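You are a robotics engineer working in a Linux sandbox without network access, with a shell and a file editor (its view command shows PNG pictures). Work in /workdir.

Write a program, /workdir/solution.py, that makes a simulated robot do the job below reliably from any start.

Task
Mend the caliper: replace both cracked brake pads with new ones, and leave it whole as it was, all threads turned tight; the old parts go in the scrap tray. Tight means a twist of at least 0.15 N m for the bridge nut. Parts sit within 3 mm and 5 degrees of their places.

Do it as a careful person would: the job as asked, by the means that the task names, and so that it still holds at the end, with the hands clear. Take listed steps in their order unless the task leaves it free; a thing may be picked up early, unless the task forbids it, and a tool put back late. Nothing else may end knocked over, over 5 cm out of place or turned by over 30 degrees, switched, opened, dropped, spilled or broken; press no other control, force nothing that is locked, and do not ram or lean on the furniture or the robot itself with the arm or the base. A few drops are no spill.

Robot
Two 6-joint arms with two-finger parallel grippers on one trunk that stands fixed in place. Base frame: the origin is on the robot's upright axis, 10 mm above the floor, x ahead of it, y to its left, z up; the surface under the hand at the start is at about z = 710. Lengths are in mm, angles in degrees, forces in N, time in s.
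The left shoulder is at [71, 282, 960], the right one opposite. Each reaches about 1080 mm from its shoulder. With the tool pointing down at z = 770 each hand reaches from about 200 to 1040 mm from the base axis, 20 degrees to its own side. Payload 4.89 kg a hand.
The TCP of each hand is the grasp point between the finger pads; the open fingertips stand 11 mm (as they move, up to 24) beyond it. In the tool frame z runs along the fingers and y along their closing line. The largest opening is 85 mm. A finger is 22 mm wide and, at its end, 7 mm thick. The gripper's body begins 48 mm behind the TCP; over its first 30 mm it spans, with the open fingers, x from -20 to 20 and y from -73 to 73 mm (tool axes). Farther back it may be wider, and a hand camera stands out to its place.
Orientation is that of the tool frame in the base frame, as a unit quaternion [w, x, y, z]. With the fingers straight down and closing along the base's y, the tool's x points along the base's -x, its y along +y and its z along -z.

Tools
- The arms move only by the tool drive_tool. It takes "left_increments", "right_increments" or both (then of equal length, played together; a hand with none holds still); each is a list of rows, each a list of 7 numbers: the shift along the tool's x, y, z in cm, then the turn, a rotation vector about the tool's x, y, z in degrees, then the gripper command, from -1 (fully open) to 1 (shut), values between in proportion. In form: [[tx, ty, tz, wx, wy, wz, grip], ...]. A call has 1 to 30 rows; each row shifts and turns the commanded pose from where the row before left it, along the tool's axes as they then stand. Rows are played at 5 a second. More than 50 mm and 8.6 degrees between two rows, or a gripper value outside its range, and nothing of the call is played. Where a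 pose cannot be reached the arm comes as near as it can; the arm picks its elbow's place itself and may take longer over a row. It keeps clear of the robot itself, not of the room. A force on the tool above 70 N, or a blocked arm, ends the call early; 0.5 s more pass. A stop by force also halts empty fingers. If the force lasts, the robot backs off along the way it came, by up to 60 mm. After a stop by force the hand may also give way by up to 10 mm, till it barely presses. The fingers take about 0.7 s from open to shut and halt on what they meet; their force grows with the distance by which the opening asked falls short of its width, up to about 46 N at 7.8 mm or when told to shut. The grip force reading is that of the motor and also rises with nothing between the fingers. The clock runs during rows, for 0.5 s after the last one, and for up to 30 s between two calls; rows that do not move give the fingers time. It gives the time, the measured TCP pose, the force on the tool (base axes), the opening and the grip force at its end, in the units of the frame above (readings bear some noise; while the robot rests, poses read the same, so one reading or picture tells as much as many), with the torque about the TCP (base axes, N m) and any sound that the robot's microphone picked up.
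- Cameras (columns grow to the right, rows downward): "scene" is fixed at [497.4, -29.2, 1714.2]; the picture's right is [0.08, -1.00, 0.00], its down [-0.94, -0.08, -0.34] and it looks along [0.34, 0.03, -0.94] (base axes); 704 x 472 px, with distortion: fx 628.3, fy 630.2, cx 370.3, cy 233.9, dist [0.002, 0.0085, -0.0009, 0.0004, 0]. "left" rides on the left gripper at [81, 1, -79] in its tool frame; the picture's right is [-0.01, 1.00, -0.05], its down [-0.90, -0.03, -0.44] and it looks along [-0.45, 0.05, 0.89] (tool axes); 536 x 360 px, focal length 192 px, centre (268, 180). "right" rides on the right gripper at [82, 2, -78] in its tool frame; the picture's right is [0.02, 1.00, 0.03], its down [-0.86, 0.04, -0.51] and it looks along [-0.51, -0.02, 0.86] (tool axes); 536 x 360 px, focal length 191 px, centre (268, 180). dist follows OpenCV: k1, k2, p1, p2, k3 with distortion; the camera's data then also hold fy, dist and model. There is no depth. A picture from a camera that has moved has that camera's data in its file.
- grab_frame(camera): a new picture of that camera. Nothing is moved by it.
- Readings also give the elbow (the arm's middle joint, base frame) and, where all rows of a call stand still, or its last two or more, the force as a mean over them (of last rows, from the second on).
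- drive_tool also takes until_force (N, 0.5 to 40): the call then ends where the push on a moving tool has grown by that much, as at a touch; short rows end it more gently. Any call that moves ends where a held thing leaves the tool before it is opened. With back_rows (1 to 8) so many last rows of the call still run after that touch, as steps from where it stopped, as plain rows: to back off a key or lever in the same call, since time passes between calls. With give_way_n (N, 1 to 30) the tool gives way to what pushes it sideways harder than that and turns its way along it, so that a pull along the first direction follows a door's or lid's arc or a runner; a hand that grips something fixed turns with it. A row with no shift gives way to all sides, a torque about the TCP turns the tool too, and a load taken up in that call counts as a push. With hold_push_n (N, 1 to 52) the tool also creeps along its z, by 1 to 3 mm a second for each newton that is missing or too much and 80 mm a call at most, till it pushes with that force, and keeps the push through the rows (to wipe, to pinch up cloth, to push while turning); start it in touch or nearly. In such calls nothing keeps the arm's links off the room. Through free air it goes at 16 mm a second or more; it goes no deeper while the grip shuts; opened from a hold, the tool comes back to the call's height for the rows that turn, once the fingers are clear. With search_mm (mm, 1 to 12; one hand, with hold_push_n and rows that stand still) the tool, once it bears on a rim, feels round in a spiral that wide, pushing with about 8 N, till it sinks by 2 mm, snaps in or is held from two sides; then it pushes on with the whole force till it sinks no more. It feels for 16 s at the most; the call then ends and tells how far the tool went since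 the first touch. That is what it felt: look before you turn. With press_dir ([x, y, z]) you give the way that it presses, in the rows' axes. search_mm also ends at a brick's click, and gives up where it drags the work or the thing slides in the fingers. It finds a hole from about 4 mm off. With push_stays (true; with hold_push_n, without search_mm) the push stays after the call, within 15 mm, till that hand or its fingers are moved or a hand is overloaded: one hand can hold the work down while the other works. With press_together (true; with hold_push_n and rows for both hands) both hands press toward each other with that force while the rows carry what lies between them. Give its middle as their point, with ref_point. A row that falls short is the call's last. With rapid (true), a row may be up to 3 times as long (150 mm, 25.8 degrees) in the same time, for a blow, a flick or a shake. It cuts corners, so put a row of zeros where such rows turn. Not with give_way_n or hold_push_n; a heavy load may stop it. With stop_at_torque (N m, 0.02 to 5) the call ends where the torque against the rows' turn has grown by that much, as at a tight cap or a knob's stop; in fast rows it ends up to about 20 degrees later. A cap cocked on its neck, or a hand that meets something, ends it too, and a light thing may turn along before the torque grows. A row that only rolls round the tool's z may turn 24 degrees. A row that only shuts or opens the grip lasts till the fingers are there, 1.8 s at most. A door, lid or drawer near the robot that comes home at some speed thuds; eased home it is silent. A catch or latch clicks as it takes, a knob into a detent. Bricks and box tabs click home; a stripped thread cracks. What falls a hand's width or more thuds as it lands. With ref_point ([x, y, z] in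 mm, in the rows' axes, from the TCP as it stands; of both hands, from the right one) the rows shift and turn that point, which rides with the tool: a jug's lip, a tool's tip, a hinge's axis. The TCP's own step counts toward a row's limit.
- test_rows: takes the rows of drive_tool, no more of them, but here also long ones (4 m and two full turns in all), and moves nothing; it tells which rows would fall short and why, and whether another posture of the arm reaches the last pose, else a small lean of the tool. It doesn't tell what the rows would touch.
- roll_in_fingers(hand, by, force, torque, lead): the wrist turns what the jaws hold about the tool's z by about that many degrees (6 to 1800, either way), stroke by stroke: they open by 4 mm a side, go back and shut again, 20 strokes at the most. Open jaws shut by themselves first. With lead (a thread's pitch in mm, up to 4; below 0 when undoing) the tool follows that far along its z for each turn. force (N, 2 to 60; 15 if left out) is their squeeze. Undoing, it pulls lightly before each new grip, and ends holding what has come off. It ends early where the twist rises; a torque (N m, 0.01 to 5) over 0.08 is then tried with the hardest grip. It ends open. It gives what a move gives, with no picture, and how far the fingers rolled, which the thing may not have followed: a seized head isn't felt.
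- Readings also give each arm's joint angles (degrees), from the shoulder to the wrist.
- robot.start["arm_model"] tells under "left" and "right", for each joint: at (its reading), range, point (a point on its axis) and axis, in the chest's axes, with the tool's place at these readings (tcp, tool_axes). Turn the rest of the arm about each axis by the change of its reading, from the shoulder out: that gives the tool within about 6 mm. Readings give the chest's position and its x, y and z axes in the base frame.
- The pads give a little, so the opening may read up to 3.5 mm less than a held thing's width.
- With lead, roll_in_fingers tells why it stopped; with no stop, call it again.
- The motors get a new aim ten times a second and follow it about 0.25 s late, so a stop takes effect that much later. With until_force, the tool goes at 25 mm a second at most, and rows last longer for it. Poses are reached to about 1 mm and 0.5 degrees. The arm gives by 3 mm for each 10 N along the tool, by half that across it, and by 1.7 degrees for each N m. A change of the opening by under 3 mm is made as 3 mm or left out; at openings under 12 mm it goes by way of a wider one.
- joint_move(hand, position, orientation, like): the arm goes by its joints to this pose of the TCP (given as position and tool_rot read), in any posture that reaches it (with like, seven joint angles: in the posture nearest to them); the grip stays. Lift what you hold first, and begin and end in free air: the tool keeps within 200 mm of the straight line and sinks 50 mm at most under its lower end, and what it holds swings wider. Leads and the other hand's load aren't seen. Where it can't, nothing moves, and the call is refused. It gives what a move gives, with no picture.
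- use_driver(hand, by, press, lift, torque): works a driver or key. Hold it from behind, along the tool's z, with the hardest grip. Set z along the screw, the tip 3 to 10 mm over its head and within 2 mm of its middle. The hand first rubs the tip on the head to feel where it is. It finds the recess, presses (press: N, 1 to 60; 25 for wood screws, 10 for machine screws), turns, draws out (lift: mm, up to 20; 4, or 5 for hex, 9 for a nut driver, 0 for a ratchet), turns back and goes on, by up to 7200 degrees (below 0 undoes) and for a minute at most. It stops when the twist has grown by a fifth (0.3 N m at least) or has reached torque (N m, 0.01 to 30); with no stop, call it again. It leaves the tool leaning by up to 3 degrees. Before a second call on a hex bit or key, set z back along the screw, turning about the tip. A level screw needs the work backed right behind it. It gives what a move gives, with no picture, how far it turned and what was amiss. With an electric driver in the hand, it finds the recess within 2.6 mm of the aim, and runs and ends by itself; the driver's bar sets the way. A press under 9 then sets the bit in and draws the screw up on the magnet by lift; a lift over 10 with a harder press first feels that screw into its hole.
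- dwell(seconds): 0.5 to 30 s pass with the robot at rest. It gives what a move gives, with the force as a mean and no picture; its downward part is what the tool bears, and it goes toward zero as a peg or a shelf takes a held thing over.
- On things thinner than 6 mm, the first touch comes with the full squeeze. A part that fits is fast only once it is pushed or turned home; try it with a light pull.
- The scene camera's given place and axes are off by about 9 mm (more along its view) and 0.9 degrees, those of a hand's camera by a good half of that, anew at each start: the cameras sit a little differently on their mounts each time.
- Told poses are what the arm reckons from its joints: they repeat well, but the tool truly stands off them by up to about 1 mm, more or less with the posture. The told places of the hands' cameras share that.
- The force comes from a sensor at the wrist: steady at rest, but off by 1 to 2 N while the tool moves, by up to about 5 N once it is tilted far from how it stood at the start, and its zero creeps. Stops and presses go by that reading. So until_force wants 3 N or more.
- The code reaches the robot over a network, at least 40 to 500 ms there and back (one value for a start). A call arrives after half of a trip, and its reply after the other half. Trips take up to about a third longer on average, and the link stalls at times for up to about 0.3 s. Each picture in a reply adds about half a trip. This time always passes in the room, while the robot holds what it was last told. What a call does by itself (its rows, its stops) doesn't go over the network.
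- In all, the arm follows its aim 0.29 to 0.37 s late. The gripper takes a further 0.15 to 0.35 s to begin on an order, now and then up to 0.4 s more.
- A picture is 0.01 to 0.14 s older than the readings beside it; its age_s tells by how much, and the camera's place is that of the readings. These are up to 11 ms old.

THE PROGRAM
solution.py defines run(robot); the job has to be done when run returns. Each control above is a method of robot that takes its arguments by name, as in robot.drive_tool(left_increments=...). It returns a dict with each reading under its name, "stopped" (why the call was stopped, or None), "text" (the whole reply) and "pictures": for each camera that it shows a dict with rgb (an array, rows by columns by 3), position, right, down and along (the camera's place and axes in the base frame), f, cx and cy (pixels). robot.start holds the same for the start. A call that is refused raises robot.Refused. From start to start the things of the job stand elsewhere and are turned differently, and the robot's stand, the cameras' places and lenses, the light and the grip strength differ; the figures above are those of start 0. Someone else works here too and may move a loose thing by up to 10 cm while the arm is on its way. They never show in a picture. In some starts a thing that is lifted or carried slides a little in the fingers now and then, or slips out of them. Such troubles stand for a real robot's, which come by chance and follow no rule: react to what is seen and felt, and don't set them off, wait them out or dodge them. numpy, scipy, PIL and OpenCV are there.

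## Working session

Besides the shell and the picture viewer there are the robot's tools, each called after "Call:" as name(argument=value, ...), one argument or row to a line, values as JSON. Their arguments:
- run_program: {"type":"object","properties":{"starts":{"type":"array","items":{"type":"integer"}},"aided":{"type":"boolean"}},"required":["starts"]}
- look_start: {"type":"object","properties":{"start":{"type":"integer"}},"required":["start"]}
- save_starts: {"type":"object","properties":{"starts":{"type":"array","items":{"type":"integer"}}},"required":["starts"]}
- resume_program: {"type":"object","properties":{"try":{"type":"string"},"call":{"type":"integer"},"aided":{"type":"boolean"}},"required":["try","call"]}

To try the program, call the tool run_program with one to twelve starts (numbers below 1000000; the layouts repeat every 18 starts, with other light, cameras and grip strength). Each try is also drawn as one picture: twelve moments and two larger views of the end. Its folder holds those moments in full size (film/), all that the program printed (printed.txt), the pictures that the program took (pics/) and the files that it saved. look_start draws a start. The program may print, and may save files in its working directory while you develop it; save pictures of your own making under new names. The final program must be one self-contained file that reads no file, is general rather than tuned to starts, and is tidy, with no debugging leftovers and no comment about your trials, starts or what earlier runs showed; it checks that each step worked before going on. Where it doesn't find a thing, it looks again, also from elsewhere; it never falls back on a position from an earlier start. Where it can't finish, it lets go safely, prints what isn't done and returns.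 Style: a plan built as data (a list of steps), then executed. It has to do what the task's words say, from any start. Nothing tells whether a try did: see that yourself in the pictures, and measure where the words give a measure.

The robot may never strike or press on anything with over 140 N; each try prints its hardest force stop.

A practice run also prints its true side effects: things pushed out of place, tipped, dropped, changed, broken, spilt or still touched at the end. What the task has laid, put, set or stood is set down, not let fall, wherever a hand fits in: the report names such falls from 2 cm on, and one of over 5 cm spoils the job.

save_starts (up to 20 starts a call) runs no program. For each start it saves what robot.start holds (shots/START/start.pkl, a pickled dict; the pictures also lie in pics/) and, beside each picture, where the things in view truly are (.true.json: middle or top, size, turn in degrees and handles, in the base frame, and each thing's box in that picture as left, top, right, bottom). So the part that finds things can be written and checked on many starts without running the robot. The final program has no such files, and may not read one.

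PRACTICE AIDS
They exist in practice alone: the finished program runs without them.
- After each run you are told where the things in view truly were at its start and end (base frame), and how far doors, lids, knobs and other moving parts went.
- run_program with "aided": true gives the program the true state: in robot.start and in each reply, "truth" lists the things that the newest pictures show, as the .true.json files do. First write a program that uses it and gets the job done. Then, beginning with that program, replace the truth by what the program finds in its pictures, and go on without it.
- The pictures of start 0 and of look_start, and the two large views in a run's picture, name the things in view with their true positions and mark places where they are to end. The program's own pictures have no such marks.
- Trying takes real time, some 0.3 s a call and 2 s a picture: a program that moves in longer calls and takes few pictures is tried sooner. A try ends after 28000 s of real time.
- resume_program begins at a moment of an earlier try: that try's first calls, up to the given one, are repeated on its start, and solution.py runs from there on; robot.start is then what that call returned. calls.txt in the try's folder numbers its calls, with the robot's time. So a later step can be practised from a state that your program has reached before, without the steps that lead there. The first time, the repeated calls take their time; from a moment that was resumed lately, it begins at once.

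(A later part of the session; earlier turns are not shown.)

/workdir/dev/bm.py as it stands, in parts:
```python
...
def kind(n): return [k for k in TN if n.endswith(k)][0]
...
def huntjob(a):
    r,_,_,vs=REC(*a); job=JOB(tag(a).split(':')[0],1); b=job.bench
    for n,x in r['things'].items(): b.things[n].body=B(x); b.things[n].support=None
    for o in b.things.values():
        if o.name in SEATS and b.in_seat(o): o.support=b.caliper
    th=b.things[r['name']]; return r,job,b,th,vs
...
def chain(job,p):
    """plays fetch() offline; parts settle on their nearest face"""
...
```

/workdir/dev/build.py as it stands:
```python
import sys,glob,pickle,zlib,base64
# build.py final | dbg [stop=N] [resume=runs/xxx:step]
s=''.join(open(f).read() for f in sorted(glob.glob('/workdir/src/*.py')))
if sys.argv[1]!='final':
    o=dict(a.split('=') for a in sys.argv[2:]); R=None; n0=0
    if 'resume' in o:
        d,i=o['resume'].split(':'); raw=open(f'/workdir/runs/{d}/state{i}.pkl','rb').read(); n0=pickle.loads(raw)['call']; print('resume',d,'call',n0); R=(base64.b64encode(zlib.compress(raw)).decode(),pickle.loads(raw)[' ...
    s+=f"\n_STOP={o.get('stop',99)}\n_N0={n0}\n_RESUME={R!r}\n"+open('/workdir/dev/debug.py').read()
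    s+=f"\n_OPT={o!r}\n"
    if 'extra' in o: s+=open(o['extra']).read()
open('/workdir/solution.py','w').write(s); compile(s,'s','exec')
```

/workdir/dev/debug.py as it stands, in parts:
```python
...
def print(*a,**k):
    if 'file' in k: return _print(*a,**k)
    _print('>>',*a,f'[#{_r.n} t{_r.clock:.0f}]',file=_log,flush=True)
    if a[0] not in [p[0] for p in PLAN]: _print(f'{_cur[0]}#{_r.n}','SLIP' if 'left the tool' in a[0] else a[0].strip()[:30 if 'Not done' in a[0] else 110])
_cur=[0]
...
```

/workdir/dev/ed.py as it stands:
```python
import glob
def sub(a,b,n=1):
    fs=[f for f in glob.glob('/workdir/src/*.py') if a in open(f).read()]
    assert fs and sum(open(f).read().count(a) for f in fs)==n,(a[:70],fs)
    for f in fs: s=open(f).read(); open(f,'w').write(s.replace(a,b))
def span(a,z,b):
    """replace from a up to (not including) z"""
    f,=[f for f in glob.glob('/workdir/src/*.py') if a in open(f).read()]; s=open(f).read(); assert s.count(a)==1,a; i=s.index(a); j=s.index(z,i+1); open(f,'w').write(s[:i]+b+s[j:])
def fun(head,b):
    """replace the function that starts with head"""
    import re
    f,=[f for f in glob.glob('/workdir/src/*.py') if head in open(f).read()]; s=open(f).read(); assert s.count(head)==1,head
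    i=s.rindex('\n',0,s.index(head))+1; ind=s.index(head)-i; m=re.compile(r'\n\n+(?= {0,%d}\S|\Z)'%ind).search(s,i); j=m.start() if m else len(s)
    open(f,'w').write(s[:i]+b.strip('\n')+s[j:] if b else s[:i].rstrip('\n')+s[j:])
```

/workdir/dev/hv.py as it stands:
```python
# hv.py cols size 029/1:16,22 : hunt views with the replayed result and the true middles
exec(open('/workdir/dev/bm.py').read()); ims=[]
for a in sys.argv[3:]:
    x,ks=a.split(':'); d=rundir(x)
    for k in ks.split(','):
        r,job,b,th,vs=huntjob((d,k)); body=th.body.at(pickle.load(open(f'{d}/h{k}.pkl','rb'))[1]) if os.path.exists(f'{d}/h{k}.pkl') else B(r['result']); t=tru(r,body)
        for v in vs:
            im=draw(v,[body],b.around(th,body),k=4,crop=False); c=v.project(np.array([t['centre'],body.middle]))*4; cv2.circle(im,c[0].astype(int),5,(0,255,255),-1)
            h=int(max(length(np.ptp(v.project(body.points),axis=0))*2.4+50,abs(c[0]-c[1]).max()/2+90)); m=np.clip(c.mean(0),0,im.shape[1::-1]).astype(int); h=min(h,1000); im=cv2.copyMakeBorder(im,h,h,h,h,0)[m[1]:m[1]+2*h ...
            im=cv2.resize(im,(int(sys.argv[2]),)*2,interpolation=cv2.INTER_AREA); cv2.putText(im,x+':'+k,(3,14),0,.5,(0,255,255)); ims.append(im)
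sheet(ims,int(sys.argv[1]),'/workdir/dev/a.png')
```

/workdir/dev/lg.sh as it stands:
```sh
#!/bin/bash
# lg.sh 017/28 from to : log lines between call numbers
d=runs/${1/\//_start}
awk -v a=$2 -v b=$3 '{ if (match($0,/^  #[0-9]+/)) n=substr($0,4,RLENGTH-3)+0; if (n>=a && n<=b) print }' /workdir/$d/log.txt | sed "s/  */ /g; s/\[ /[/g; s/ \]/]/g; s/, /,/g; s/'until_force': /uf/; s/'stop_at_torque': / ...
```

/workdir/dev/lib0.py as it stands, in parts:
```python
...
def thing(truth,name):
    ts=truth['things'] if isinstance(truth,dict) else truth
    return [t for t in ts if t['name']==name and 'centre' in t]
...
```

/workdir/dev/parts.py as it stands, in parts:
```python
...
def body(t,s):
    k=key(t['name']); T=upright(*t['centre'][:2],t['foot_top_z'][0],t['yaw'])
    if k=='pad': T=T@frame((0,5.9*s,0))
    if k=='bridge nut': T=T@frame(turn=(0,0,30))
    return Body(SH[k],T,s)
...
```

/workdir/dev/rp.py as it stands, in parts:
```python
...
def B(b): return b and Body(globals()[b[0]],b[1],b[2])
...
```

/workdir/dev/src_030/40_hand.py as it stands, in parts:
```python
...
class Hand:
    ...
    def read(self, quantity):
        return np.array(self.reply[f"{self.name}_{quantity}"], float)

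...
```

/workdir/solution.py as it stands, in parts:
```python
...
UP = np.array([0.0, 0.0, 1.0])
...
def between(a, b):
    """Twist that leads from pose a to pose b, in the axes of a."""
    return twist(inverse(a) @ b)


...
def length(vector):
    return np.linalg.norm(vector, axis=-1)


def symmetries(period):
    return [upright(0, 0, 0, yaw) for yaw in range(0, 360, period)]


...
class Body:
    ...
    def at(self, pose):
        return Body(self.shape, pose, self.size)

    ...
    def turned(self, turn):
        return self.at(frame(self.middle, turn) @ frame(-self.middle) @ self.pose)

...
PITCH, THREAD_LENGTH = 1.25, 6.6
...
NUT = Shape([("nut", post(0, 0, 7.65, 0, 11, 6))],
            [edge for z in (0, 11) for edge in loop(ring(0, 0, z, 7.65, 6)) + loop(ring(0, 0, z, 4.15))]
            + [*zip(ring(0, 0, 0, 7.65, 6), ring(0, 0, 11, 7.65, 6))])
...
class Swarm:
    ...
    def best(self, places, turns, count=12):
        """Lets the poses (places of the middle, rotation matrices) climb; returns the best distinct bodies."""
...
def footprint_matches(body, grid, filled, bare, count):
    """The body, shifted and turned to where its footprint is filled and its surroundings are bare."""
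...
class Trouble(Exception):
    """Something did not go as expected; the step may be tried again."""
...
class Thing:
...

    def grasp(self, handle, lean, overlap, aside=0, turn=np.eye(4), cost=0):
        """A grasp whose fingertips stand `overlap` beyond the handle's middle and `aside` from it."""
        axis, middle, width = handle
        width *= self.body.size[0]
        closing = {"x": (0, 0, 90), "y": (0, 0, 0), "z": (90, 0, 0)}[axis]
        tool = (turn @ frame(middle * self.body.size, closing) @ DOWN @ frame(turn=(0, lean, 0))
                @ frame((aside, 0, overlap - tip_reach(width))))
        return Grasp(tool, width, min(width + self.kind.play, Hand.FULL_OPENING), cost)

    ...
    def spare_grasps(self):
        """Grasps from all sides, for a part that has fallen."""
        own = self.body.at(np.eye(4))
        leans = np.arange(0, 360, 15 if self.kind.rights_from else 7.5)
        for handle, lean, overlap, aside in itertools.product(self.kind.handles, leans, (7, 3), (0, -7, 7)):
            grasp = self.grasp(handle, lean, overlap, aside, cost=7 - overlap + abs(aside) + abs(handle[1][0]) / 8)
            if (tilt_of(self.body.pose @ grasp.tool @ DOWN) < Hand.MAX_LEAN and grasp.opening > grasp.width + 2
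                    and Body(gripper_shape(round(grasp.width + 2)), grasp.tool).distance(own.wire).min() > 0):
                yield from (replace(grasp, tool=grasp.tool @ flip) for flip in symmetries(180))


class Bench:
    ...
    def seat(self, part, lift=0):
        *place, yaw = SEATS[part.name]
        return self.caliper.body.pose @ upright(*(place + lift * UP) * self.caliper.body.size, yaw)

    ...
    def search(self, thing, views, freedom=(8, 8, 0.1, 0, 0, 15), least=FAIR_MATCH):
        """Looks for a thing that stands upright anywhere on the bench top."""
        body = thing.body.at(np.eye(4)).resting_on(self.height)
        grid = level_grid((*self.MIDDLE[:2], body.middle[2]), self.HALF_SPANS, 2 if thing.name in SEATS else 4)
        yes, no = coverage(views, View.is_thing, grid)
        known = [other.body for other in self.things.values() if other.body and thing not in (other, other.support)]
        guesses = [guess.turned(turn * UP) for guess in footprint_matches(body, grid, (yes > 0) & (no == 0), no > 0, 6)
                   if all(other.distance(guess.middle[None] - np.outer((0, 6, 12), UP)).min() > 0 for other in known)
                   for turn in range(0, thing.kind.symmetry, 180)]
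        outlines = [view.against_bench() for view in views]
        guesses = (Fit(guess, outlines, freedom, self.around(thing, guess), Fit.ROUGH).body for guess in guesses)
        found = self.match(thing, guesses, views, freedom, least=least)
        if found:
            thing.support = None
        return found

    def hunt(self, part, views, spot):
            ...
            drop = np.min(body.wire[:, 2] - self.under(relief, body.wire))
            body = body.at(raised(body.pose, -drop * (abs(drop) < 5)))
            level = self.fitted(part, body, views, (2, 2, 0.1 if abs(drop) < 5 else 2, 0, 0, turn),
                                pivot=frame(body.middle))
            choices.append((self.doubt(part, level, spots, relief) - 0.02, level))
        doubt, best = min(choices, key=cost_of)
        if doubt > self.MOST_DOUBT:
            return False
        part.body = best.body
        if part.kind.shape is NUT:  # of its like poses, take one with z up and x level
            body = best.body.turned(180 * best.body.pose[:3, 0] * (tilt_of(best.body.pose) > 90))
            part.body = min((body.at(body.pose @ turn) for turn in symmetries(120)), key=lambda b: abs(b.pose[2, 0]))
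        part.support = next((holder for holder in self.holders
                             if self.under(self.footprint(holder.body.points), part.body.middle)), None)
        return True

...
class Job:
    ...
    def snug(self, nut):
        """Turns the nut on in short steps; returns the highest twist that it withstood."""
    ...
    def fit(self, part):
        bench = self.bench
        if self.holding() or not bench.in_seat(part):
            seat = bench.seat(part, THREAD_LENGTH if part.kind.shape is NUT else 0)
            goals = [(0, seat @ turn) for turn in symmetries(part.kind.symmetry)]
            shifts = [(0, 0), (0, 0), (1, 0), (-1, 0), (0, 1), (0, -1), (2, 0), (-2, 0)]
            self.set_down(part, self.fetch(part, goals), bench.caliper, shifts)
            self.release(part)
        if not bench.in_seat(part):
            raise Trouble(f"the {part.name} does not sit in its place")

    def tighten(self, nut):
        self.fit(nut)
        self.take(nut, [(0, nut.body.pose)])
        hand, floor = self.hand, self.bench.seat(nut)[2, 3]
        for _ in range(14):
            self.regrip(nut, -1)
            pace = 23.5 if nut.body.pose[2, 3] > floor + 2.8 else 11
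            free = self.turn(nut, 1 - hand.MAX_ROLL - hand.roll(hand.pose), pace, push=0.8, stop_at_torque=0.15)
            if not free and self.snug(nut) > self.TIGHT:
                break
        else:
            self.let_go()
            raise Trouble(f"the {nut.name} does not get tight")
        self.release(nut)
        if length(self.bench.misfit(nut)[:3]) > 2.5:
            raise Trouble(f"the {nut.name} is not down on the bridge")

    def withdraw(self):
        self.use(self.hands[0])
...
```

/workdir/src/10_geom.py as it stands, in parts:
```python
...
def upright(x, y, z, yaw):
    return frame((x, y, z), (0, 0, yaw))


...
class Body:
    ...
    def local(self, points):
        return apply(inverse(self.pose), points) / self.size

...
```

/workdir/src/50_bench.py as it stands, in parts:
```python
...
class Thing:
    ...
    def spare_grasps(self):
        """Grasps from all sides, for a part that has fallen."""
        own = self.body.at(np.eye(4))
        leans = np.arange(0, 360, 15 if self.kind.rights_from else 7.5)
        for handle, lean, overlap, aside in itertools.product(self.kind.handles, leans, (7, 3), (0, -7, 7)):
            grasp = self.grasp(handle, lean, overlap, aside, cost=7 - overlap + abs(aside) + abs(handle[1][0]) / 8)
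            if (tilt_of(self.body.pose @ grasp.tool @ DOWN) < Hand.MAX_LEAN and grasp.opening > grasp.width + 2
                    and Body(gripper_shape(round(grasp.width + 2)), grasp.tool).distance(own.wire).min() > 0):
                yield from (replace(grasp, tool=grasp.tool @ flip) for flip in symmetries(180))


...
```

View /workdir/runs/033_start51/film.png

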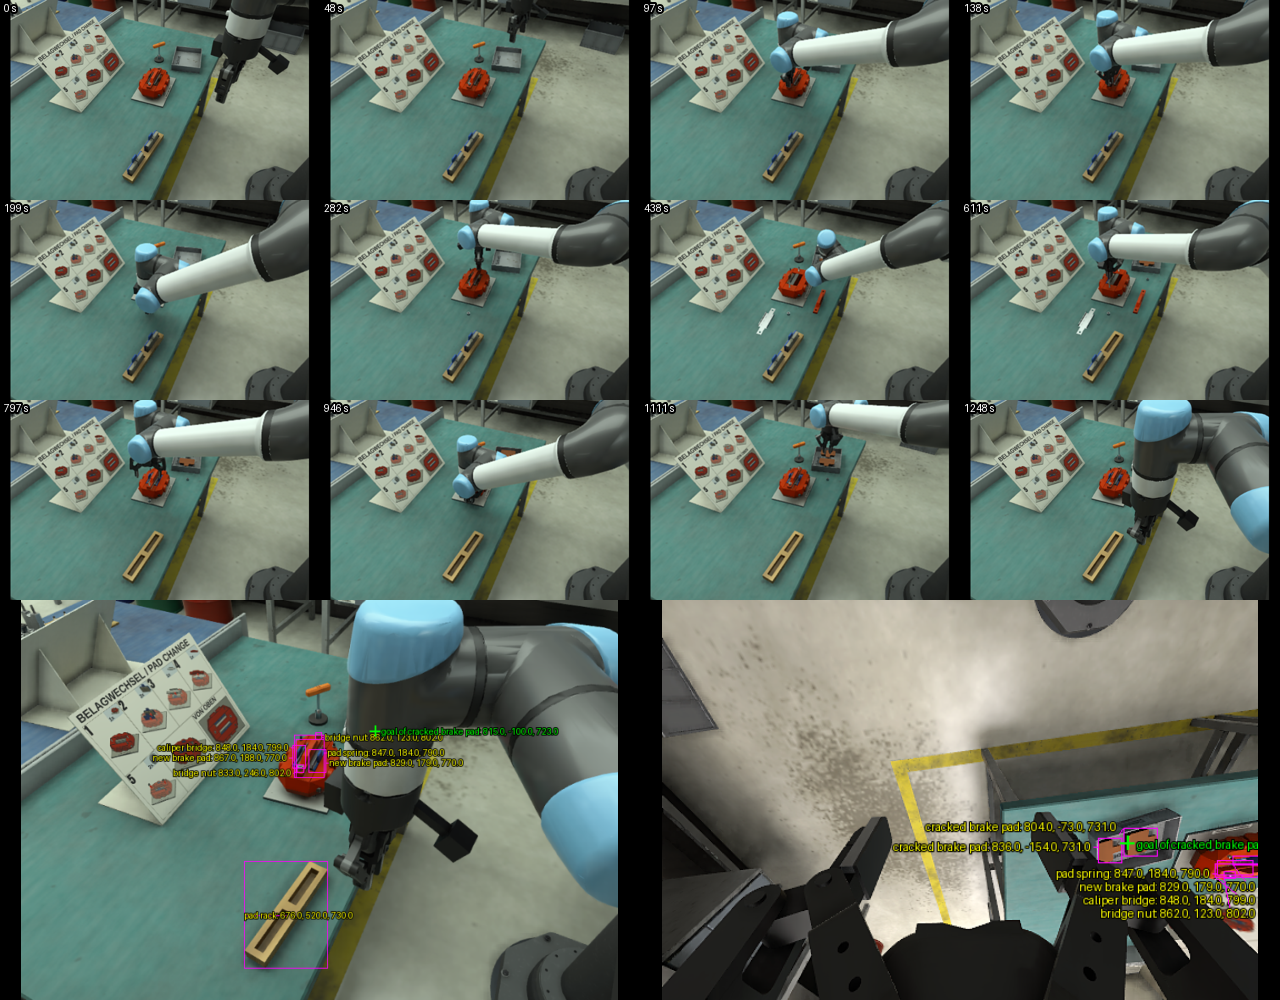

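```bash
cd /workdir && dev/lg.sh 033/51 232 258 170; python dev/hv.py 6 220 033/51:93,103
```

```text
 #233 t511 l n10 d[55.3 6.4 26.5] g18 p [871.9,190.8,845.3] F [0.2,0.2,0.7] Mz 0.02 w 18.5 0.1 
 m47 track far old pad v[234] ok [0.81] [-0.6 -0.1 0.3 0 0 -0.1] err [-0.1 0.2 1.9] yaw -0.4 tilt 0.0/0
 m48 track far old pad v[232,234] ok [0.85] [0.5 0.1 -0.4 0 0 0.1] err [0 -0.2 1.6] yaw -0.3 tilt 0.0/0
 #235 t513 l n3 d[0.1 -0.2 9.5] g18 p [872.0,190.5,836.1] F [0.1,-0.2,1.3] Mz 0.01 w 18.5 0.1 
 #236 t516 l n11 d[0 0 22] g18 {uf5} p [871.9,190.9,814.1] F [0.5,0.0,0.4] Mz 0.02 w 18.5 0.1 
 #237 t518 l n3 g0 p [871.9,190.9,814.2] F [0.2,-0.4,0.5] Mz 0.02 w 4.8 35.2 
 #238 t522 l n17 d[0 0 -67] g0 {uf30} p [872.2,191.0,880.7] F [0.0,0.3,-2.1] Mz 0.02 w 4.8 35.5 
 #239 t523 l n1 d[0 0 0.5] g0 p [872.2,190.8,879.6] F [0.3,0.1,-2.3] Mz 0.02 w 4.8 35.5 
 #240 t529 l n29 d[-265.8 56.6 138.8] wz82 g0 p [828.5,-137.1,834.7] F [1.5,-0.1,-1.2] Mz -0.07 w 4.8 35.3 
 m49 check_grasp far old pad v[241] ok [0.92] [0 0 -0.3 0.1 -0.4 -0.1] err [-1.1 0.9 1.3] yaw 0.1 tilt 42.1/42
 m50 track tray v[241] ok [0.93] [-0.4 -0.7 -0.2 0 0 0] err [0.9 -0.9 1.6] yaw 0.3 tilt 0.0/0
 #242 t531 l n3 d[-0.8 -4.8 4.8] g0 p [828.6,-136.4,828.2] F [0.9,0.1,-0.6] Mz -0.05 w 4.8 35.3 
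 #243 t534 l n22 d[-0.2 -29.3 32.5] g0 {uf4} p [828.9,-136.7,813.6] F [0.8,-0.1,-1.0] Mz -0.02 w 4.8 35.3 stopped in row 11 (left hand): the force on the tool changed by 
 #244 t535 l n2 g0 p [829.0,-136.6,813.3] F [0.9,0.0,-1.1] Mz -0.04 w 4.8 35.4 
 #245 t537 l n5 d[0.1 12.4 -13.8] g0 {uf30} p [827.9,-136.5,831.6] F [1.1,-0.1,-1.3] Mz -0.05 w 4.8 35.7 
>> the far old pad does not go down into its place [#245 t537]
 #246 t538 l n5 d[0.1 16.7 -18.6] g0 {uf30} p [828.2,-137.0,857.2] F [1.3,0.0,-1.6] Mz -0.08 w 4.8 35.7 
 #247 t540 l n6 d[0.2 37.2 -41.4] g0 p [828.2,-136.9,912.5] F [1.2,-0.2,-1.3] Mz -0.05 w 4.8 35.6 
 #248 t544 l n14 d[-0.3 -51.9 57.7] g0 p [828.3,-136.9,835.1] F [1.3,0.2,-0.3] Mz -0.08 w 4.8 35.3 
 m51 check_grasp far old pad v[249] ok [0.9] [0 -0.1 -0.3 0 -0.4 -0.1] err [-0.2 0.6 1.7] yaw 0.1 tilt 42.3/42
 m52 track tray v[249] ok [0.94] [-0.1 0.1 0 0 0 0.1] err [-0.2 -1 1.6] yaw 0.4 tilt 0.0/0
 #250 t546 l n3 d[-0.3 -5.1 5] g0 p [827.2,-136.6,827.9] F [1.3,0.0,-0.6] Mz -0.07 w 4.8 35.3 
 #251 t551 l n22 d[-0.2 -29.3 32.5] g0 {uf4} p [828.2,-137.1,790.1] F [1.8,0.4,1.1] Mz -0.07 w 4.8 35.3 stopped in row 22 (left hand): the force on the tool changed by as
 #252 t552 l n2 g0 p [828.2,-137.1,790.1] F [1.8,0.8,1.1] Mz -0.09 w 4.8 35.5 
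 #253 t553 l n1 d[0 0.1 -0.2] g0 p [828.1,-137.2,790.2] F [1.4,0.2,-0.9] Mz -0.08 w 4.8 35.7 
 #254 t555 l n3 g15 p [828.2,-137.1,790.4] F [1.1,0.7,1.1] Mz -0.06 w 14.8 0.0 
 #255 t556 l n3 g25 p [828.1,-137.2,790.3] F [1.1,0.3,0.6] Mz -0.07 w 25.2 0.0 
 #256 t558 l n3 g35 p [828.2,-137.2,790.1] F [1.4,0.4,0.6] Mz -0.08 w 35.2 0.2 
 #257 t560 l n3 g45 p [828.2,-137.2,790.0] F [1.2,0.2,0.6] Mz -0.05 w 45.2 0.6 
 #258 t562 l n3 g55 p [828.2,-137.3,789.8] F [1.4,0.2,0.8] Mz -0.07 w 55.2 0.2 
```

View /workdir/dev/a.png

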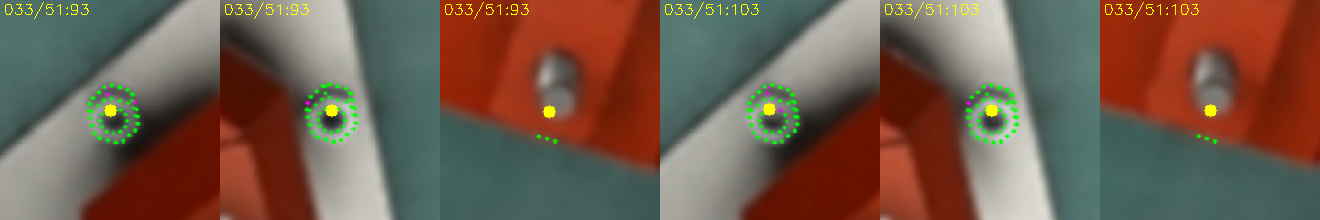

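```bash
cd /workdir && cat > dev/t3.py <<'E'
import sys; sys.path.insert(0,'/workdir/dev')
from ed import *
sub('''        for handle, lean, overlap, aside in itertools.product(self.kind.handles, leans, (7, 3), (0, -7, 7)):
            grasp = self.grasp(handle, lean, overlap, aside, cost=7 - overlap + abs(aside) + abs(handle[1][0]) / 8)
''','''        turns = [upright(0, 0, 0, yaw) for yaw in range(0, 180, self.kind.symmetry)]
        for handle, lean, overlap, aside, turn in itertools.product(self.kind.handles, leans, (7, 3), (0, -7, 7), turns):
            grasp = self.grasp(handle, lean, overlap, aside, turn, 7 - overlap + abs(aside) + abs(handle[1][0]) / 8)
''')
E
python dev/t3.py; python dev/bm.py hunt 033; python - <<'E'
import sys; sys.argv=['x']
exec(open('/workdir/dev/bm.py').read())
for k in (91,93,99,101,103):
    r,job,b,th,vs=huntjob(('/workdir/runs/033_start51',str(k))); th.body=B(r['result']); print(k,b.caliper.body.local(th.body.middle).round(),chain(job,th))
E
python dev/bm.py synth "11:left nut:90,11:left nut:0"; grep "#243" runs/033_start51/log.txt; python dev/build.py final
```

```text
1 of 2
033/51:m91 nut ok [(0.26, 0.74), 0.39] e4.7 tilt 90/0 off 26 7s
91 [-104.  -11.   13.] (True, 'lw14l0>l0r0 lw12l0 5s')
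93 [-104.  -11.   13.] (True, 'lw14l0>l0r0 lw12l0 5s')
99 [-101.  -12.   12.] (True, 'lw12l15>l8r15 lw12l0 8s')
101 [-104.  -10.   13.] (True, 'lw14l0>l0r0 lw12l0 5s')
103 [-105.  -11.   13.] (True, 'lw14l0>l0r0 lw12l0 5s')
11:left nut:90 22 of 22 [ 0 19  3] ['lw10l0>l0r90 lw14l0>l52r38 lw12l0 15s', 'rw14l0>l52r38 rw13l0 10s', 'rw14l45>l7r38 rw12l0 8s']
    []
11:left nut:0 22 of 22 [21  1] ['lw12l0 0s', 'rw13l0 1s', 'rw12l0 0s']
    []
  #243 t534 l n22 d[ -0.2 -29.3  32.5] wz0 g0 {'until_force': 4} p [828.9, -136.7, 813.6] F [0.8, -0.1, -1.0] Mz -0.02 w 4.8 35.3 stopped in row 11 (left hand): the force on the tool changed by as much as was asked; the commanded pose now lies on the row's lin
```

Call:
run_program(
  starts=[100,101,102,103,104,105,106,107,108,109,110,111],
  aided=false,
)

```text
start 100: the program ran to its end; ended at 1115 s after 464 calls; force stops 0; side effects: none; picture: runs/034_start100/film.png
truly, at the start (base frame, mm): new brake pad middle [707.0, 383.0, 767.0], turned -54.0 degrees; new brake pad middle [644.0, 469.0, 767.0], turned -54.0 degrees; pad spring middle [784.0, 177.0, 798.0], turned -97.0 degrees; caliper bridge middle [784.0, 177.0, 807.0], turned -97.0 degrees; bridge nut middle [791.0, 241.0, 810.0], turned -97.0 degrees; bridge nut middle [776.0, 113.0, 810.0], turned -97.0 degrees; cracked brake pad middle [803.0, 175.0, 778.0], turned -97.0 degrees; cracked brake pad middle [764.0, 180.0, 778.0], turned 83.0 degrees; scrap tray top [799.0, -186.0, 730.0], turned -95.0 degrees; pad rack middle [676.0, 426.0, 737.0], turned -54.0 degrees; socket wrench middle [826.0, -5.0, 787.0], turned -66.0 degrees; scrap tray middle [799.0, -186.0, 744.0], turned -95.0 degrees; wrench stand middle [826.0, -5.0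, 738.0], turned -66.0 degrees; brake caliper middle [784.0, 177.0, 772.0], turned -97.0 degrees
truly, at the end (base frame, mm): new brake pad middle [803.0, 169.0, 778.0], turned -97.0 degrees; new brake pad middle [765.0, 174.0, 778.0], turned 84.0 degrees; pad spring middle [784.0, 171.0, 798.0], turned 83.0 degrees; caliper bridge middle [784.0, 172.0, 807.0], turned -97.0 degrees; bridge nut middle [791.0, 236.0, 810.0], turned -58.0 degrees; bridge nut middle [777.0, 107.0, 810.0], turned -127.0 degrees; cracked brake pad middle [804.0, -124.0, 738.0], turned -5.0 degrees; cracked brake pad middle [795.0, -248.0, 738.0], turned 175.0 degrees; scrap tray top [799.0, -186.0, 730.0], turned -95.0 degrees; pad rack middle [676.0, 426.0, 737.0], turned -54.0 degrees
find the caliper, the new pads and the tray
take off the left nut
take off the right nut
  the right nut is stuck
take off the bridge
take off the spring
scrap the near cracked pad
scrap the far cracked pad
fit the far new pad
fit the near new pad
fit the spring
fit the bridge
put on the left nut
tighten the left nut
put on the right nut
tighten the right nut
take the hands clear
The caliper is mended.

start 101: the program ran to its end; ended at 1009 s after 454 calls; force stops 0; side effects: none; picture: runs/034_start101/film.png
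truly, at the start (base frame, mm): new brake pad middle [841.0, 312.0, 766.0], turned -33.0 degrees; new brake pad middle [753.0, 370.0, 766.0], turned -33.0 degrees; pad spring middle [801.0, 23.0, 797.0], turned -79.0 degrees; caliper bridge middle [801.0, 23.0, 806.0], turned -79.0 degrees; bridge nut middle [788.0, 86.0, 809.0], turned -79.0 degrees; bridge nut middle [814.0, -39.0, 809.0], turned -79.0 degrees; cracked brake pad middle [820.0, 27.0, 777.0], turned -79.0 degrees; cracked brake pad middle [782.0, 20.0, 777.0], turned 101.0 degrees; scrap tray top [757.0, -306.0, 729.0], turned -104.0 degrees; scrap tray middle [757.0, -306.0, 743.0], turned -104.0 degrees; socket wrench middle [893.0, -168.0, 786.0], turned -53.0 degrees; brake caliper middle [801.0, 23.0, 772.0], turned -79.0 degrees; pad rack middle [797.0, 341.0, 737.0], turned -33.0 degrees; wrench stand middle [893.0, -168.0, 737.0], turned -53.0 degrees
truly, at the end (base frame, mm): new brake pad middle [820.0, 27.0, 777.0], turned -78.0 degrees; new brake pad middle [781.0, 20.0, 777.0], turned 101.0 degrees; pad spring middle [801.0, 23.0, 797.0], turned 101.0 degrees; caliper bridge middle [802.0, 23.0, 806.0], turned -78.0 degrees; bridge nut middle [788.0, 86.0, 809.0], turned 55.0 degrees; bridge nut middle [813.0, -39.0, 809.0], turned -7.0 degrees; cracked brake pad middle [746.0, -356.0, 737.0], turned 167.0 degrees; cracked brake pad middle [769.0, -254.0, 737.0], turned -14.0 degrees; scrap tray top [757.0, -306.0, 729.0], turned -104.0 degrees
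find the caliper, the new pads and the tray
take off the left nut
take off the right nut
take off the bridge
take off the spring
scrap the near cracked pad
scrap the far cracked pad
fit the far new pad
fit the near new pad
fit the spring
fit the bridge
put on the left nut
tighten the left nut
put on the right nut
tighten the right nut
take the hands clear
The caliper is mended.

start 102: the program ran to its end; ended at 978 s after 434 calls; force stops 0; side effects: none; picture: runs/034_start102/film.png
truly, at the start (base frame, mm): new brake pad middle [635.0, 253.0, 754.0], turned 95.0 degrees; new brake pad middle [624.0, 366.0, 754.0], turned 95.0 degrees; pad spring middle [773.0, -12.0, 787.0], turned -81.0 degrees; caliper bridge middle [773.0, -12.0, 797.0], turned -81.0 degrees; bridge nut middle [763.0, 56.0, 800.0], turned -81.0 degrees; bridge nut middle [783.0, -80.0, 800.0], turned -81.0 degrees; cracked brake pad middle [793.0, -9.0, 766.0], turned -81.0 degrees; cracked brake pad middle [753.0, -15.0, 766.0], turned 99.0 degrees; scrap tray top [685.0, -351.0, 714.0], turned -83.0 degrees; scrap tray middle [685.0, -351.0, 728.0], turned -83.0 degrees; pad rack middle [629.0, 309.0, 722.0], turned -85.0 degrees; socket wrench middle [868.0, -289.0, 775.0], turned -124.0 degrees; brake caliper middle [773.0, -12.0, 760.0], turned -81.0 degrees; wrench stand middle [868.0, -289.0, 723.0], turned -124.0 degrees
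truly, at the end (base frame, mm): new brake pad middle [792.0, -9.0, 766.0], turned -82.0 degrees; new brake pad middle [753.0, -14.0, 766.0], turned 99.0 degrees; pad spring middle [773.0, -12.0, 787.0], turned -82.0 degrees; caliper bridge middle [773.0, -12.0, 796.0], turned -81.0 degrees; bridge nut middle [763.0, 56.0, 800.0], turned -102.0 degrees; bridge nut middle [783.0, -80.0, 800.0], turned -158.0 degrees; cracked brake pad middle [694.0, -403.0, 723.0], turned -173.0 degrees; cracked brake pad middle [683.0, -317.0, 723.0], turned -173.0 degrees; scrap tray top [685.0, -350.0, 714.0], turned -83.0 degrees; scrap tray middle [685.0, -350.0, 728.0], turned -83.0 degrees; pad rack middle [629.0, 309.0, 722.0], turned -85.0 degrees
find the caliper, the new pads and the tray
take off the left nut
take off the right nut
take off the bridge
take off the spring
scrap the near cracked pad
scrap the far cracked pad
fit the far new pad
fit the near new pad
fit the spring
fit the bridge
put on the left nut
tighten the left nut
put on the right nut
tighten the right nut
take the hands clear
The caliper is mended.

start 103: the program ran to its end; ended at 932 s after 421 calls; force stops 0; side effects: none; picture: runs/034_start103/film.png
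truly, at the start (base frame, mm): new brake pad middle [643.0, 455.0, 755.0], turned 119.0 degrees; new brake pad middle [588.0, 553.0, 755.0], turned 119.0 degrees; pad spring middle [714.0, 147.0, 788.0], turned -81.0 degrees; caliper bridge middle [714.0, 147.0, 798.0], turned -81.0 degrees; bridge nut middle [703.0, 214.0, 801.0], turned -81.0 degrees; bridge nut middle [725.0, 79.0, 801.0], turned -81.0 degrees; cracked brake pad middle [734.0, 150.0, 767.0], turned -81.0 degrees; cracked brake pad middle [694.0, 143.0, 767.0], turned 99.0 degrees; scrap tray top [710.0, -171.0, 716.0], turned -79.0 degrees; scrap tray middle [710.0, -171.0, 731.0], turned -79.0 degrees; pad rack middle [615.0, 502.0, 724.0], turned -61.0 degrees; brake caliper middle [714.0, 147.0, 761.0], turned -81.0 degrees
truly, at the end (base frame, mm): new brake pad middle [733.0, 150.0, 767.0], turned -81.0 degrees; new brake pad middle [694.0, 144.0, 767.0], turned 100.0 degrees; pad spring middle [713.0, 146.0, 788.0], turned -81.0 degrees; caliper bridge middle [713.0, 147.0, 798.0], turned -81.0 degrees; bridge nut middle [703.0, 214.0, 801.0], turned 55.0 degrees; bridge nut middle [725.0, 79.0, 801.0], turned 171.0 degrees; cracked brake pad middle [722.0, -222.0, 725.0], turned -168.0 degrees; cracked brake pad middle [702.0, -126.0, 725.0], turned -169.0 degrees; scrap tray top [710.0, -169.0, 716.0], turned -79.0 degrees; pad rack middle [615.0, 502.0, 724.0], turned -61.0 degrees
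find the caliper, the new pads and the tray
take off the left nut
take off the right nut
take off the bridge
take off the spring
scrap the near cracked pad
scrap the far cracked pad
fit the far new pad
fit the near new pad
fit the spring
fit the bridge
put on the left nut
tighten the left nut
put on the right nut
tighten the right nut
take the hands clear
The caliper is mended.

start 104: the program ran to its end; ended at 1141 s after 452 calls; force stops 0; side effects: none; picture: runs/034_start104/film.png
truly, at the start (base frame, mm): new brake pad middle [767.0, 377.0, 760.0], turned 102.0 degrees; new brake pad middle [745.0, 482.0, 760.0], turned 102.0 degrees; pad spring middle [695.0, 160.0, 792.0], turned -96.0 degrees; caliper bridge middle [695.0, 160.0, 801.0], turned -96.0 degrees; bridge nut middle [702.0, 225.0, 804.0], turned -96.0 degrees; bridge nut middle [688.0, 95.0, 804.0], turned -96.0 degrees; cracked brake pad middle [714.0, 158.0, 771.0], turned -96.0 degrees; cracked brake pad middle [676.0, 162.0, 771.0], turned 84.0 degrees; scrap tray top [669.0, -170.0, 723.0], turned -88.0 degrees; pad rack middle [755.0, 431.0, 730.0], turned -78.0 degrees; scrap tray middle [669.0, -170.0, 736.0], turned -88.0 degrees; brake caliper middle [695.0, 160.0, 766.0], turned -96.0 degrees; socket wrench middle [896.0, -81.0, 780.0], turned -31.0 degrees
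truly, at the end (base frame, mm): new brake pad middle [715.0, 158.0, 771.0], turned -97.0 degrees; new brake pad middle [676.0, 161.0, 771.0], turned 83.0 degrees; pad spring middle [696.0, 159.0, 792.0], turned -97.0 degrees; caliper bridge middle [695.0, 160.0, 801.0], turned -96.0 degrees; bridge nut middle [703.0, 224.0, 804.0], turned -116.0 degrees; bridge nut middle [688.0, 95.0, 804.0], turned -119.0 degrees; cracked brake pad middle [673.0, -232.0, 731.0], turned -178.0 degrees; cracked brake pad middle [671.0, -147.0, 731.0], turned -179.0 degrees; scrap tray top [669.0, -170.0, 723.0], turned -88.0 degrees; pad rack middle [755.0, 431.0, 730.0], turned -78.0 degrees
find the caliper, the new pads and the tray
take off the left nut
take off the right nut
take off the bridge
take off the spring
scrap the near cracked pad
scrap the far cracked pad
fit the far new pad
fit the near new pad
fit the spring
fit the bridge
put on the left nut
tighten the left nut
put on the right nut
tighten the right nut
take the hands clear
The caliper is mended.

start 105: the program ran to its end; ended at 943 s after 427 calls; force stops 0; side effects: none; picture: runs/034_start105/film.png
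truly, at the start (base frame, mm): new brake pad middle [678.0, 467.0, 759.0], turned -88.0 degrees; new brake pad middle [675.0, 572.0, 759.0], turned -88.0 degrees; pad spring middle [848.0, 187.0, 790.0], turned -77.0 degrees; caliper bridge middle [848.0, 187.0, 799.0], turned -77.0 degrees; bridge nut middle [834.0, 249.0, 802.0], turned -77.0 degrees; bridge nut middle [862.0, 125.0, 802.0], turned -77.0 degrees; cracked brake pad middle [866.0, 191.0, 770.0], turned -77.0 degrees; cracked brake pad middle [829.0, 183.0, 770.0], turned 103.0 degrees; scrap tray top [816.0, -104.0, 723.0], turned -69.0 degrees; pad rack middle [676.0, 520.0, 730.0], turned -88.0 degrees; scrap tray middle [816.0, -104.0, 738.0], turned -69.0 degrees
truly, at the end (base frame, mm): new brake pad middle [866.0, 192.0, 770.0], turned -78.0 degrees; new brake pad middle [829.0, 183.0, 770.0], turned 103.0 degrees; pad spring middle [847.0, 187.0, 790.0], turned -78.0 degrees; caliper bridge middle [848.0, 187.0, 799.0], turned -78.0 degrees; bridge nut middle [834.0, 249.0, 802.0], turned -137.0 degrees; bridge nut middle [861.0, 125.0, 802.0], turned -79.0 degrees; cracked brake pad middle [835.0, -151.0, 731.0], turned -159.0 degrees; cracked brake pad middle [806.0, -76.0, 731.0], turned -160.0 degrees; scrap tray top [814.0, -97.0, 723.0], turned -69.0 degrees; pad rack middle [676.0, 520.0, 730.0], turned -88.0 degrees
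find the caliper, the new pads and the tray
take off the left nut
take off the right nut
take off the bridge
take off the spring
scrap the near cracked pad
scrap the far cracked pad
fit the far new pad
fit the near new pad
fit the spring
fit the bridge
put on the left nut
tighten the left nut
put on the right nut
tighten the right nut
take the hands clear
The caliper is mended.

start 106: the program ran to its end; ended at 971 s after 434 calls; force stops 0; side effects: none; picture: runs/034_start106/film.png
truly, at the start (base frame, mm): new brake pad middle [548.0, 319.0, 754.0], turned -121.0 degrees; new brake pad middle [603.0, 409.0, 754.0], turned -121.0 degrees; pad spring middle [731.0, 132.0, 785.0], turned -79.0 degrees; caliper bridge middle [731.0, 132.0, 794.0], turned -79.0 degrees; bridge nut middle [719.0, 195.0, 797.0], turned -79.0 degrees; bridge nut middle [744.0, 69.0, 797.0], turned -79.0 degrees; cracked brake pad middle [750.0, 136.0, 765.0], turned -79.0 degrees; cracked brake pad middle [713.0, 128.0, 765.0], turned 101.0 degrees; scrap tray top [742.0, -229.0, 717.0], turned -79.0 degrees; socket wrench middle [741.0, -42.0, 774.0], turned -76.0 degrees; scrap tray middle [742.0, -229.0, 731.0], turned -79.0 degrees; wrench stand middle [741.0, -42.0, 725.0], turned -76.0 degrees; pad rack middle [575.0, 364.0, 724.0], turned -121.0 degrees; brake caliper middle [732.0, 132.0, 759.0], turned -79.0 degrees
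truly, at the end (base frame, mm): new brake pad middle [753.0, 136.0, 765.0], turned -79.0 degrees; new brake pad middle [716.0, 130.0, 765.0], turned 100.0 degrees; pad spring middle [734.0, 132.0, 785.0], turned -80.0 degrees; caliper bridge middle [734.0, 132.0, 794.0], turned -79.0 degrees; bridge nut middle [723.0, 195.0, 797.0], turned 111.0 degrees; bridge nut middle [746.0, 69.0, 797.0], turned 176.0 degrees; cracked brake pad middle [731.0, -173.0, 725.0], turned 11.0 degrees; cracked brake pad middle [754.0, -285.0, 725.0], turned -170.0 degrees; scrap tray top [742.0, -229.0, 717.0], turned -79.0 degrees; pad rack middle [575.0, 364.0, 725.0], turned -121.0 degrees
find the caliper, the new pads and the tray
take off the left nut
take off the right nut
take off the bridge
take off the spring
scrap the near cracked pad
scrap the far cracked pad
fit the far new pad
fit the near new pad
fit the spring
fit the bridge
put on the left nut
tighten the left nut
put on the right nut
tighten the right nut
take the hands clear
The caliper is mended.

start 107: the program ran to its end; ended at 981 s after 448 calls; force stops 0; side effects: none; picture: runs/034_start107/film.png
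truly, at the start (base frame, mm): new brake pad middle [665.0, 389.0, 765.0], turned -116.0 degrees; new brake pad middle [712.0, 487.0, 765.0], turned -116.0 degrees; pad spring middle [775.0, 102.0, 797.0], turned -79.0 degrees; caliper bridge middle [775.0, 102.0, 806.0], turned -79.0 degrees; bridge nut middle [763.0, 167.0, 810.0], turned -79.0 degrees; bridge nut middle [788.0, 37.0, 810.0], turned -79.0 degrees; cracked brake pad middle [795.0, 106.0, 777.0], turned -79.0 degrees; cracked brake pad middle [756.0, 98.0, 777.0], turned 101.0 degrees; scrap tray top [776.0, -240.0, 727.0], turned -98.0 degrees; pad rack middle [689.0, 438.0, 735.0], turned -116.0 degrees; scrap tray middle [776.0, -240.0, 741.0], turned -98.0 degrees; brake caliper middle [775.0, 102.0, 771.0], turned -79.0 degrees
truly, at the end (base frame, mm): new brake pad middle [795.0, 106.0, 777.0], turned -79.0 degrees; new brake pad middle [757.0, 98.0, 777.0], turned 101.0 degrees; pad spring middle [775.0, 102.0, 797.0], turned -79.0 degrees; caliper bridge middle [774.0, 102.0, 806.0], turned -79.0 degrees; bridge nut middle [763.0, 166.0, 810.0], turned -47.0 degrees; bridge nut middle [787.0, 37.0, 810.0], turned -108.0 degrees; cracked brake pad middle [768.0, -284.0, 736.0], turned 173.0 degrees; cracked brake pad middle [782.0, -197.0, 736.0], turned 173.0 degrees; scrap tray top [777.0, -235.0, 727.0], turned -98.0 degrees; pad rack middle [689.0, 438.0, 735.0], turned -116.0 degrees
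find the caliper, the new pads and the tray
take off the left nut
take off the right nut
take off the bridge
take off the spring
scrap the near cracked pad
scrap the far cracked pad
fit the far new pad
fit the near new pad
fit the spring
fit the bridge
put on the left nut
tighten the left nut
put on the right nut
tighten the right nut
take the hands clear
The caliper is mended.

start 108: the program ran to its end; ended at 989 s after 438 calls; force stops 0; side effects: none; picture: runs/034_start108/film.png
truly, at the start (base frame, mm): new brake pad middle [869.0, 220.0, 750.0], turned -74.0 degrees; new brake pad middle [840.0, 320.0, 750.0], turned -74.0 degrees; pad spring middle [823.0, 26.0, 781.0], turned -85.0 degrees; caliper bridge middle [823.0, 26.0, 790.0], turned -85.0 degrees; bridge nut middle [818.0, 89.0, 793.0], turned -85.0 degrees; bridge nut middle [829.0, -37.0, 793.0], turned -85.0 degrees; cracked brake pad middle [842.0, 28.0, 761.0], turned -85.0 degrees; cracked brake pad middle [805.0, 25.0, 761.0], turned 95.0 degrees; scrap tray top [749.0, -273.0, 714.0], turned -109.0 degrees; pad rack middle [854.0, 270.0, 721.0], turned -74.0 degrees; brake caliper middle [823.0, 26.0, 756.0], turned -85.0 degrees; scrap tray middle [749.0, -273.0, 727.0], turned -109.0 degrees
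truly, at the end (base frame, mm): new brake pad middle [843.0, 27.0, 761.0], turned -85.0 degrees; new brake pad middle [805.0, 24.0, 761.0], turned 95.0 degrees; pad spring middle [824.0, 26.0, 781.0], turned 95.0 degrees; caliper bridge middle [823.0, 27.0, 790.0], turned -85.0 degrees; bridge nut middle [818.0, 89.0, 793.0], turned 157.0 degrees; bridge nut middle [829.0, -37.0, 793.0], turned 93.0 degrees; cracked brake pad middle [732.0, -329.0, 722.0], turned 162.0 degrees; cracked brake pad middle [762.0, -241.0, 722.0], turned 161.0 degrees; scrap tray top [749.0, -273.0, 714.0], turned -109.0 degrees
find the caliper, the new pads and the tray
take off the left nut
take off the right nut
take off the bridge
take off the spring
scrap the near cracked pad
scrap the far cracked pad
fit the far new pad
fit the near new pad
fit the spring
fit the bridge
put on the left nut
tighten the left nut
put on the right nut
tighten the right nut
take the hands clear
The caliper is mended.

start 109: the program ran to its end; ended at 1059 s after 485 calls; force stops 0; side effects: none; picture: runs/034_start109/film.png
truly, at the start (base frame, mm): new brake pad middle [751.0, 340.0, 768.0], turned 69.0 degrees; new brake pad middle [789.0, 439.0, 768.0], turned 69.0 degrees; pad spring middle [818.0, 73.0, 800.0], turned -88.0 degrees; caliper bridge middle [818.0, 73.0, 809.0], turned -88.0 degrees; bridge nut middle [815.0, 137.0, 812.0], turned -88.0 degrees; bridge nut middle [820.0, 8.0, 812.0], turned -88.0 degrees; cracked brake pad middle [837.0, 73.0, 780.0], turned -88.0 degrees; cracked brake pad middle [798.0, 72.0, 780.0], turned 92.0 degrees; scrap tray top [783.0, -253.0, 731.0], turned -97.0 degrees; pad rack middle [770.0, 391.0, 739.0],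 turned -111.0 degrees; brake caliper middle [818.0, 73.0, 774.0], turned -88.0 degrees; scrap tray middle [783.0, -253.0, 744.0], turned -97.0 degrees
truly, at the end (base frame, mm): new brake pad middle [837.0, 73.0, 780.0], turned -88.0 degrees; new brake pad middle [799.0, 72.0, 780.0], turned 93.0 degrees; pad spring middle [817.0, 73.0, 800.0], turned -88.0 degrees; caliper bridge middle [818.0, 72.0, 809.0], turned -88.0 degrees; bridge nut middle [815.0, 137.0, 812.0], turned -104.0 degrees; bridge nut middle [820.0, 8.0, 812.0], turned -104.0 degrees; cracked brake pad middle [775.0, -308.0, 739.0], turned 174.0 degrees; cracked brake pad middle [786.0, -224.0, 739.0], turned 173.0 degrees; scrap tray top [783.0, -253.0, 731.0], turned -97.0 degrees; pad rack middle [770.0, 391.0, 739.0], turned -111.0 degrees
find the caliper, the new pads and the tray
take off the left nut
take off the right nut
take off the bridge
take off the spring
  the spring slipped from the fingers
scrap the near cracked pad
scrap the far cracked pad
fit the far new pad
fit the near new pad
fit the spring
fit the bridge
put on the left nut
tighten the left nut
put on the right nut
tighten the right nut
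take the hands clear
The caliper is mended.

start 110: the program ran to its end; ended at 1087 s after 460 calls; force stops 0; side effects: none; picture: runs/034_start110/film.png
truly, at the start (base frame, mm): new brake pad middle [806.0, 131.0, 752.0], turned 91.0 degrees; new brake pad middle [804.0, 239.0, 752.0], turned 91.0 degrees; pad spring middle [804.0, -60.0, 783.0], turned -90.0 degrees; caliper bridge middle [804.0, -60.0, 793.0], turned -90.0 degrees; bridge nut middle [804.0, 6.0, 796.0], turned -90.0 degrees; bridge nut middle [804.0, -125.0, 796.0], turned -90.0 degrees; cracked brake pad middle [824.0, -60.0, 763.0], turned -90.0 degrees; cracked brake pad middle [785.0, -60.0, 763.0], turned 90.0 degrees; scrap tray top [742.0, -376.0, 714.0], turned -98.0 degrees; scrap tray middle [742.0, -376.0, 728.0], turned -98.0 degrees; socket wrench middle [878.0, -290.0, 772.0], turned -102.0 degrees; pad rack middle [805.0, 185.0, 722.0], turned -89.0 degrees; wrench stand middle [878.0, -290.0, 722.0], turned -102.0 degrees; brake caliper middle [804.0, -60.0, 757.0], turned -90.0 degrees
truly, at the end (base frame, mm): new brake pad middle [824.0, -60.0, 763.0], turned -90.0 degrees; new brake pad middle [786.0, -59.0, 763.0], turned 90.0 degrees; pad spring middle [805.0, -60.0, 783.0], turned -90.0 degrees; caliper bridge middle [804.0, -59.0, 793.0], turned -90.0 degrees; bridge nut middle [804.0, 6.0, 796.0], turned 1.0 degrees; bridge nut middle [804.0, -125.0, 796.0], turned -13.0 degrees; cracked brake pad middle [734.0, -428.0, 723.0], turned 174.0 degrees; cracked brake pad middle [750.0, -321.0, 723.0], turned -8.0 degrees; scrap tray top [742.0, -376.0, 714.0], turned -98.0 degrees; scrap tray middle [742.0, -376.0, 728.0], turned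 -98.0 degrees
find the caliper, the new pads and the tray
take off the left nut
take off the right nut
take off the bridge
take off the spring
scrap the near cracked pad
scrap the far cracked pad
fit the far new pad
fit the near new pad
fit the spring
fit the bridge
put on the left nut
tighten the left nut
put on the right nut
tighten the right nut
take the hands clear
The caliper is mended.

start 111: the program ran to its end; ended at 1092 s after 457 calls; force stops 0; side effects: none; picture: runs/034_start111/film.png
truly, at the start (base frame, mm): new brake pad middle [633.0, 389.0, 754.0], turned -52.0 degrees; new brake pad middle [567.0, 472.0, 754.0], turned -52.0 degrees; pad spring middle [688.0, 133.0, 785.0], turned -91.0 degrees; caliper bridge middle [688.0, 133.0, 794.0], turned -91.0 degrees; bridge nut middle [689.0, 197.0, 797.0], turned -91.0 degrees; bridge nut middle [687.0, 68.0, 797.0], turned -91.0 degrees; cracked brake pad middle [707.0, 132.0, 765.0], turned -91.0 degrees; cracked brake pad middle [669.0, 133.0, 765.0], turned 89.0 degrees; scrap tray top [690.0, -175.0, 717.0], turned -70.0 degrees; scrap tray middle [690.0, -175.0, 731.0], turned -70.0 degrees; pad rack middle [600.0, 430.0, 725.0], turned -52.0 degrees; socket wrench middle [855.0, -133.0, 774.0], turned -45.0 degrees; brake caliper middle [688.0, 133.0, 760.0], turned -91.0 degrees; wrench stand middle [855.0, -133.0, 725.0], turned -45.0 degrees
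truly, at the end (base frame, mm): new brake pad middle [707.0, 133.0, 765.0], turned -91.0 degrees; new brake pad middle [669.0, 133.0, 765.0], turned 90.0 degrees; pad spring middle [688.0, 132.0, 785.0], turned -91.0 degrees; caliper bridge middle [688.0, 132.0, 794.0], turned -91.0 degrees; bridge nut middle [688.0, 197.0, 797.0], turned -112.0 degrees; bridge nut middle [686.0, 68.0, 797.0], turned -47.0 degrees; cracked brake pad middle [704.0, -218.0, 725.0], turned -160.0 degrees; cracked brake pad middle [676.0, -135.0, 725.0], turned -160.0 degrees; scrap tray top [689.0, -172.0, 717.0], turned -70.0 degrees; pad rack middle [600.0, 430.0, 725.0], turned -52.0 degrees
find the caliper, the new pads and the tray
take off the left nut
take off the right nut
take off the bridge
take off the spring
scrap the near cracked pad
scrap the far cracked pad
  the far old pad slipped from the fingers
fit the far new pad
fit the near new pad
fit the spring
fit the bridge
put on the left nut
tighten the left nut
put on the right nut
tighten the right nut
take the hands clear
The caliper is mended.
```

```bash
cd /workdir && cp solution.py dev/final_034.py && cp -r src dev/src_034 && cat > dev/t3.py <<'E'
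import sys; sys.path.insert(0,'/workdir/dev')
from ed import *
sub('''    def grasp(self, handle, lean''','''    def least_turned(self, body):
        """Of the poses in which a body looks the same, the one that is nearest to the thing's last."""
        return min((body.at(body.pose @ turn) for turn in symmetries(self.kind.symmetry)),
                   key=lambda like: length(between(self.body.pose, like.pose)[3:]))

    def grasp(self, handle, lean''')
sub('''        guesses = [guess.turned(turn * UP) for guess in footprint_matches(body, grid, (yes > 0) & (no == 0), no > 0, 6)
''','''        guesses = [thing.least_turned(guess.turned(turn * UP))
                   for guess in footprint_matches(body, grid, (yes > 0) & (no == 0), no > 0, 6)
''')
sub('''        part.body = best.body
''','''        part.body = part.least_turned(best.body)
''')
sub('''            seat = bench.seat(part, THREAD_LENGTH if part.kind.shape is NUT else 0)
            goals = [(0, seat @ turn) for turn in symmetries(part.kind.symmetry)]
''','''            goals = [(0, bench.seat(part))]
            if part.kind.shape is NUT:
                goals = [(0, bench.seat(part, THREAD_LENGTH) @ turn) for turn in symmetries(part.kind.symmetry)]
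''')
sub('''            if not free and self.snug(nut) > self.TIGHT:
                break
''','''            torque = 0 if free else self.snug(nut)
            if torque > self.TIGHT:
                break
''')
sub('''            raise Trouble(f"the {nut.name} is not down on the bridge")
''','''            raise Trouble(f"the {nut.name} is not down on the bridge")
        print(f"  the {nut.name} is tight at {torque:.2f} N m")
''')
sub('''        leans = np.arange(0, 360, 15 if self.kind.rights_from else 7.5)
        turns = [upright(0, 0, 0, yaw) for yaw in range(0, 180, self.kind.symmetry)]
        for handle, lean, overlap, aside, turn in itertools.product(self.kind.handles,''','''        leans = np.arange(0, 360, 15 if kind.rights_from else 7.5)
        turns = [upright(0, 0, 0, yaw) for yaw in range(0, 180, kind.symmetry)]
        for handle, lean, overlap, aside, turn in itertools.product(kind.handles,''')
sub('''        own = self.body.at(np.eye(4))
''','''        kind, own = self.kind, self.body.at(np.eye(4))
''')
E
python dev/t3.py; sed -i "s/    if a\[0\] not in \[p\[0\] for p in PLAN\]: _print/    if a[0] not in [p[0] for p in PLAN] and 'is tight at' not in a[0]: _print/" dev/debug.py; python dev/build.py dbg stop=3
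```

```text
(no output)
```

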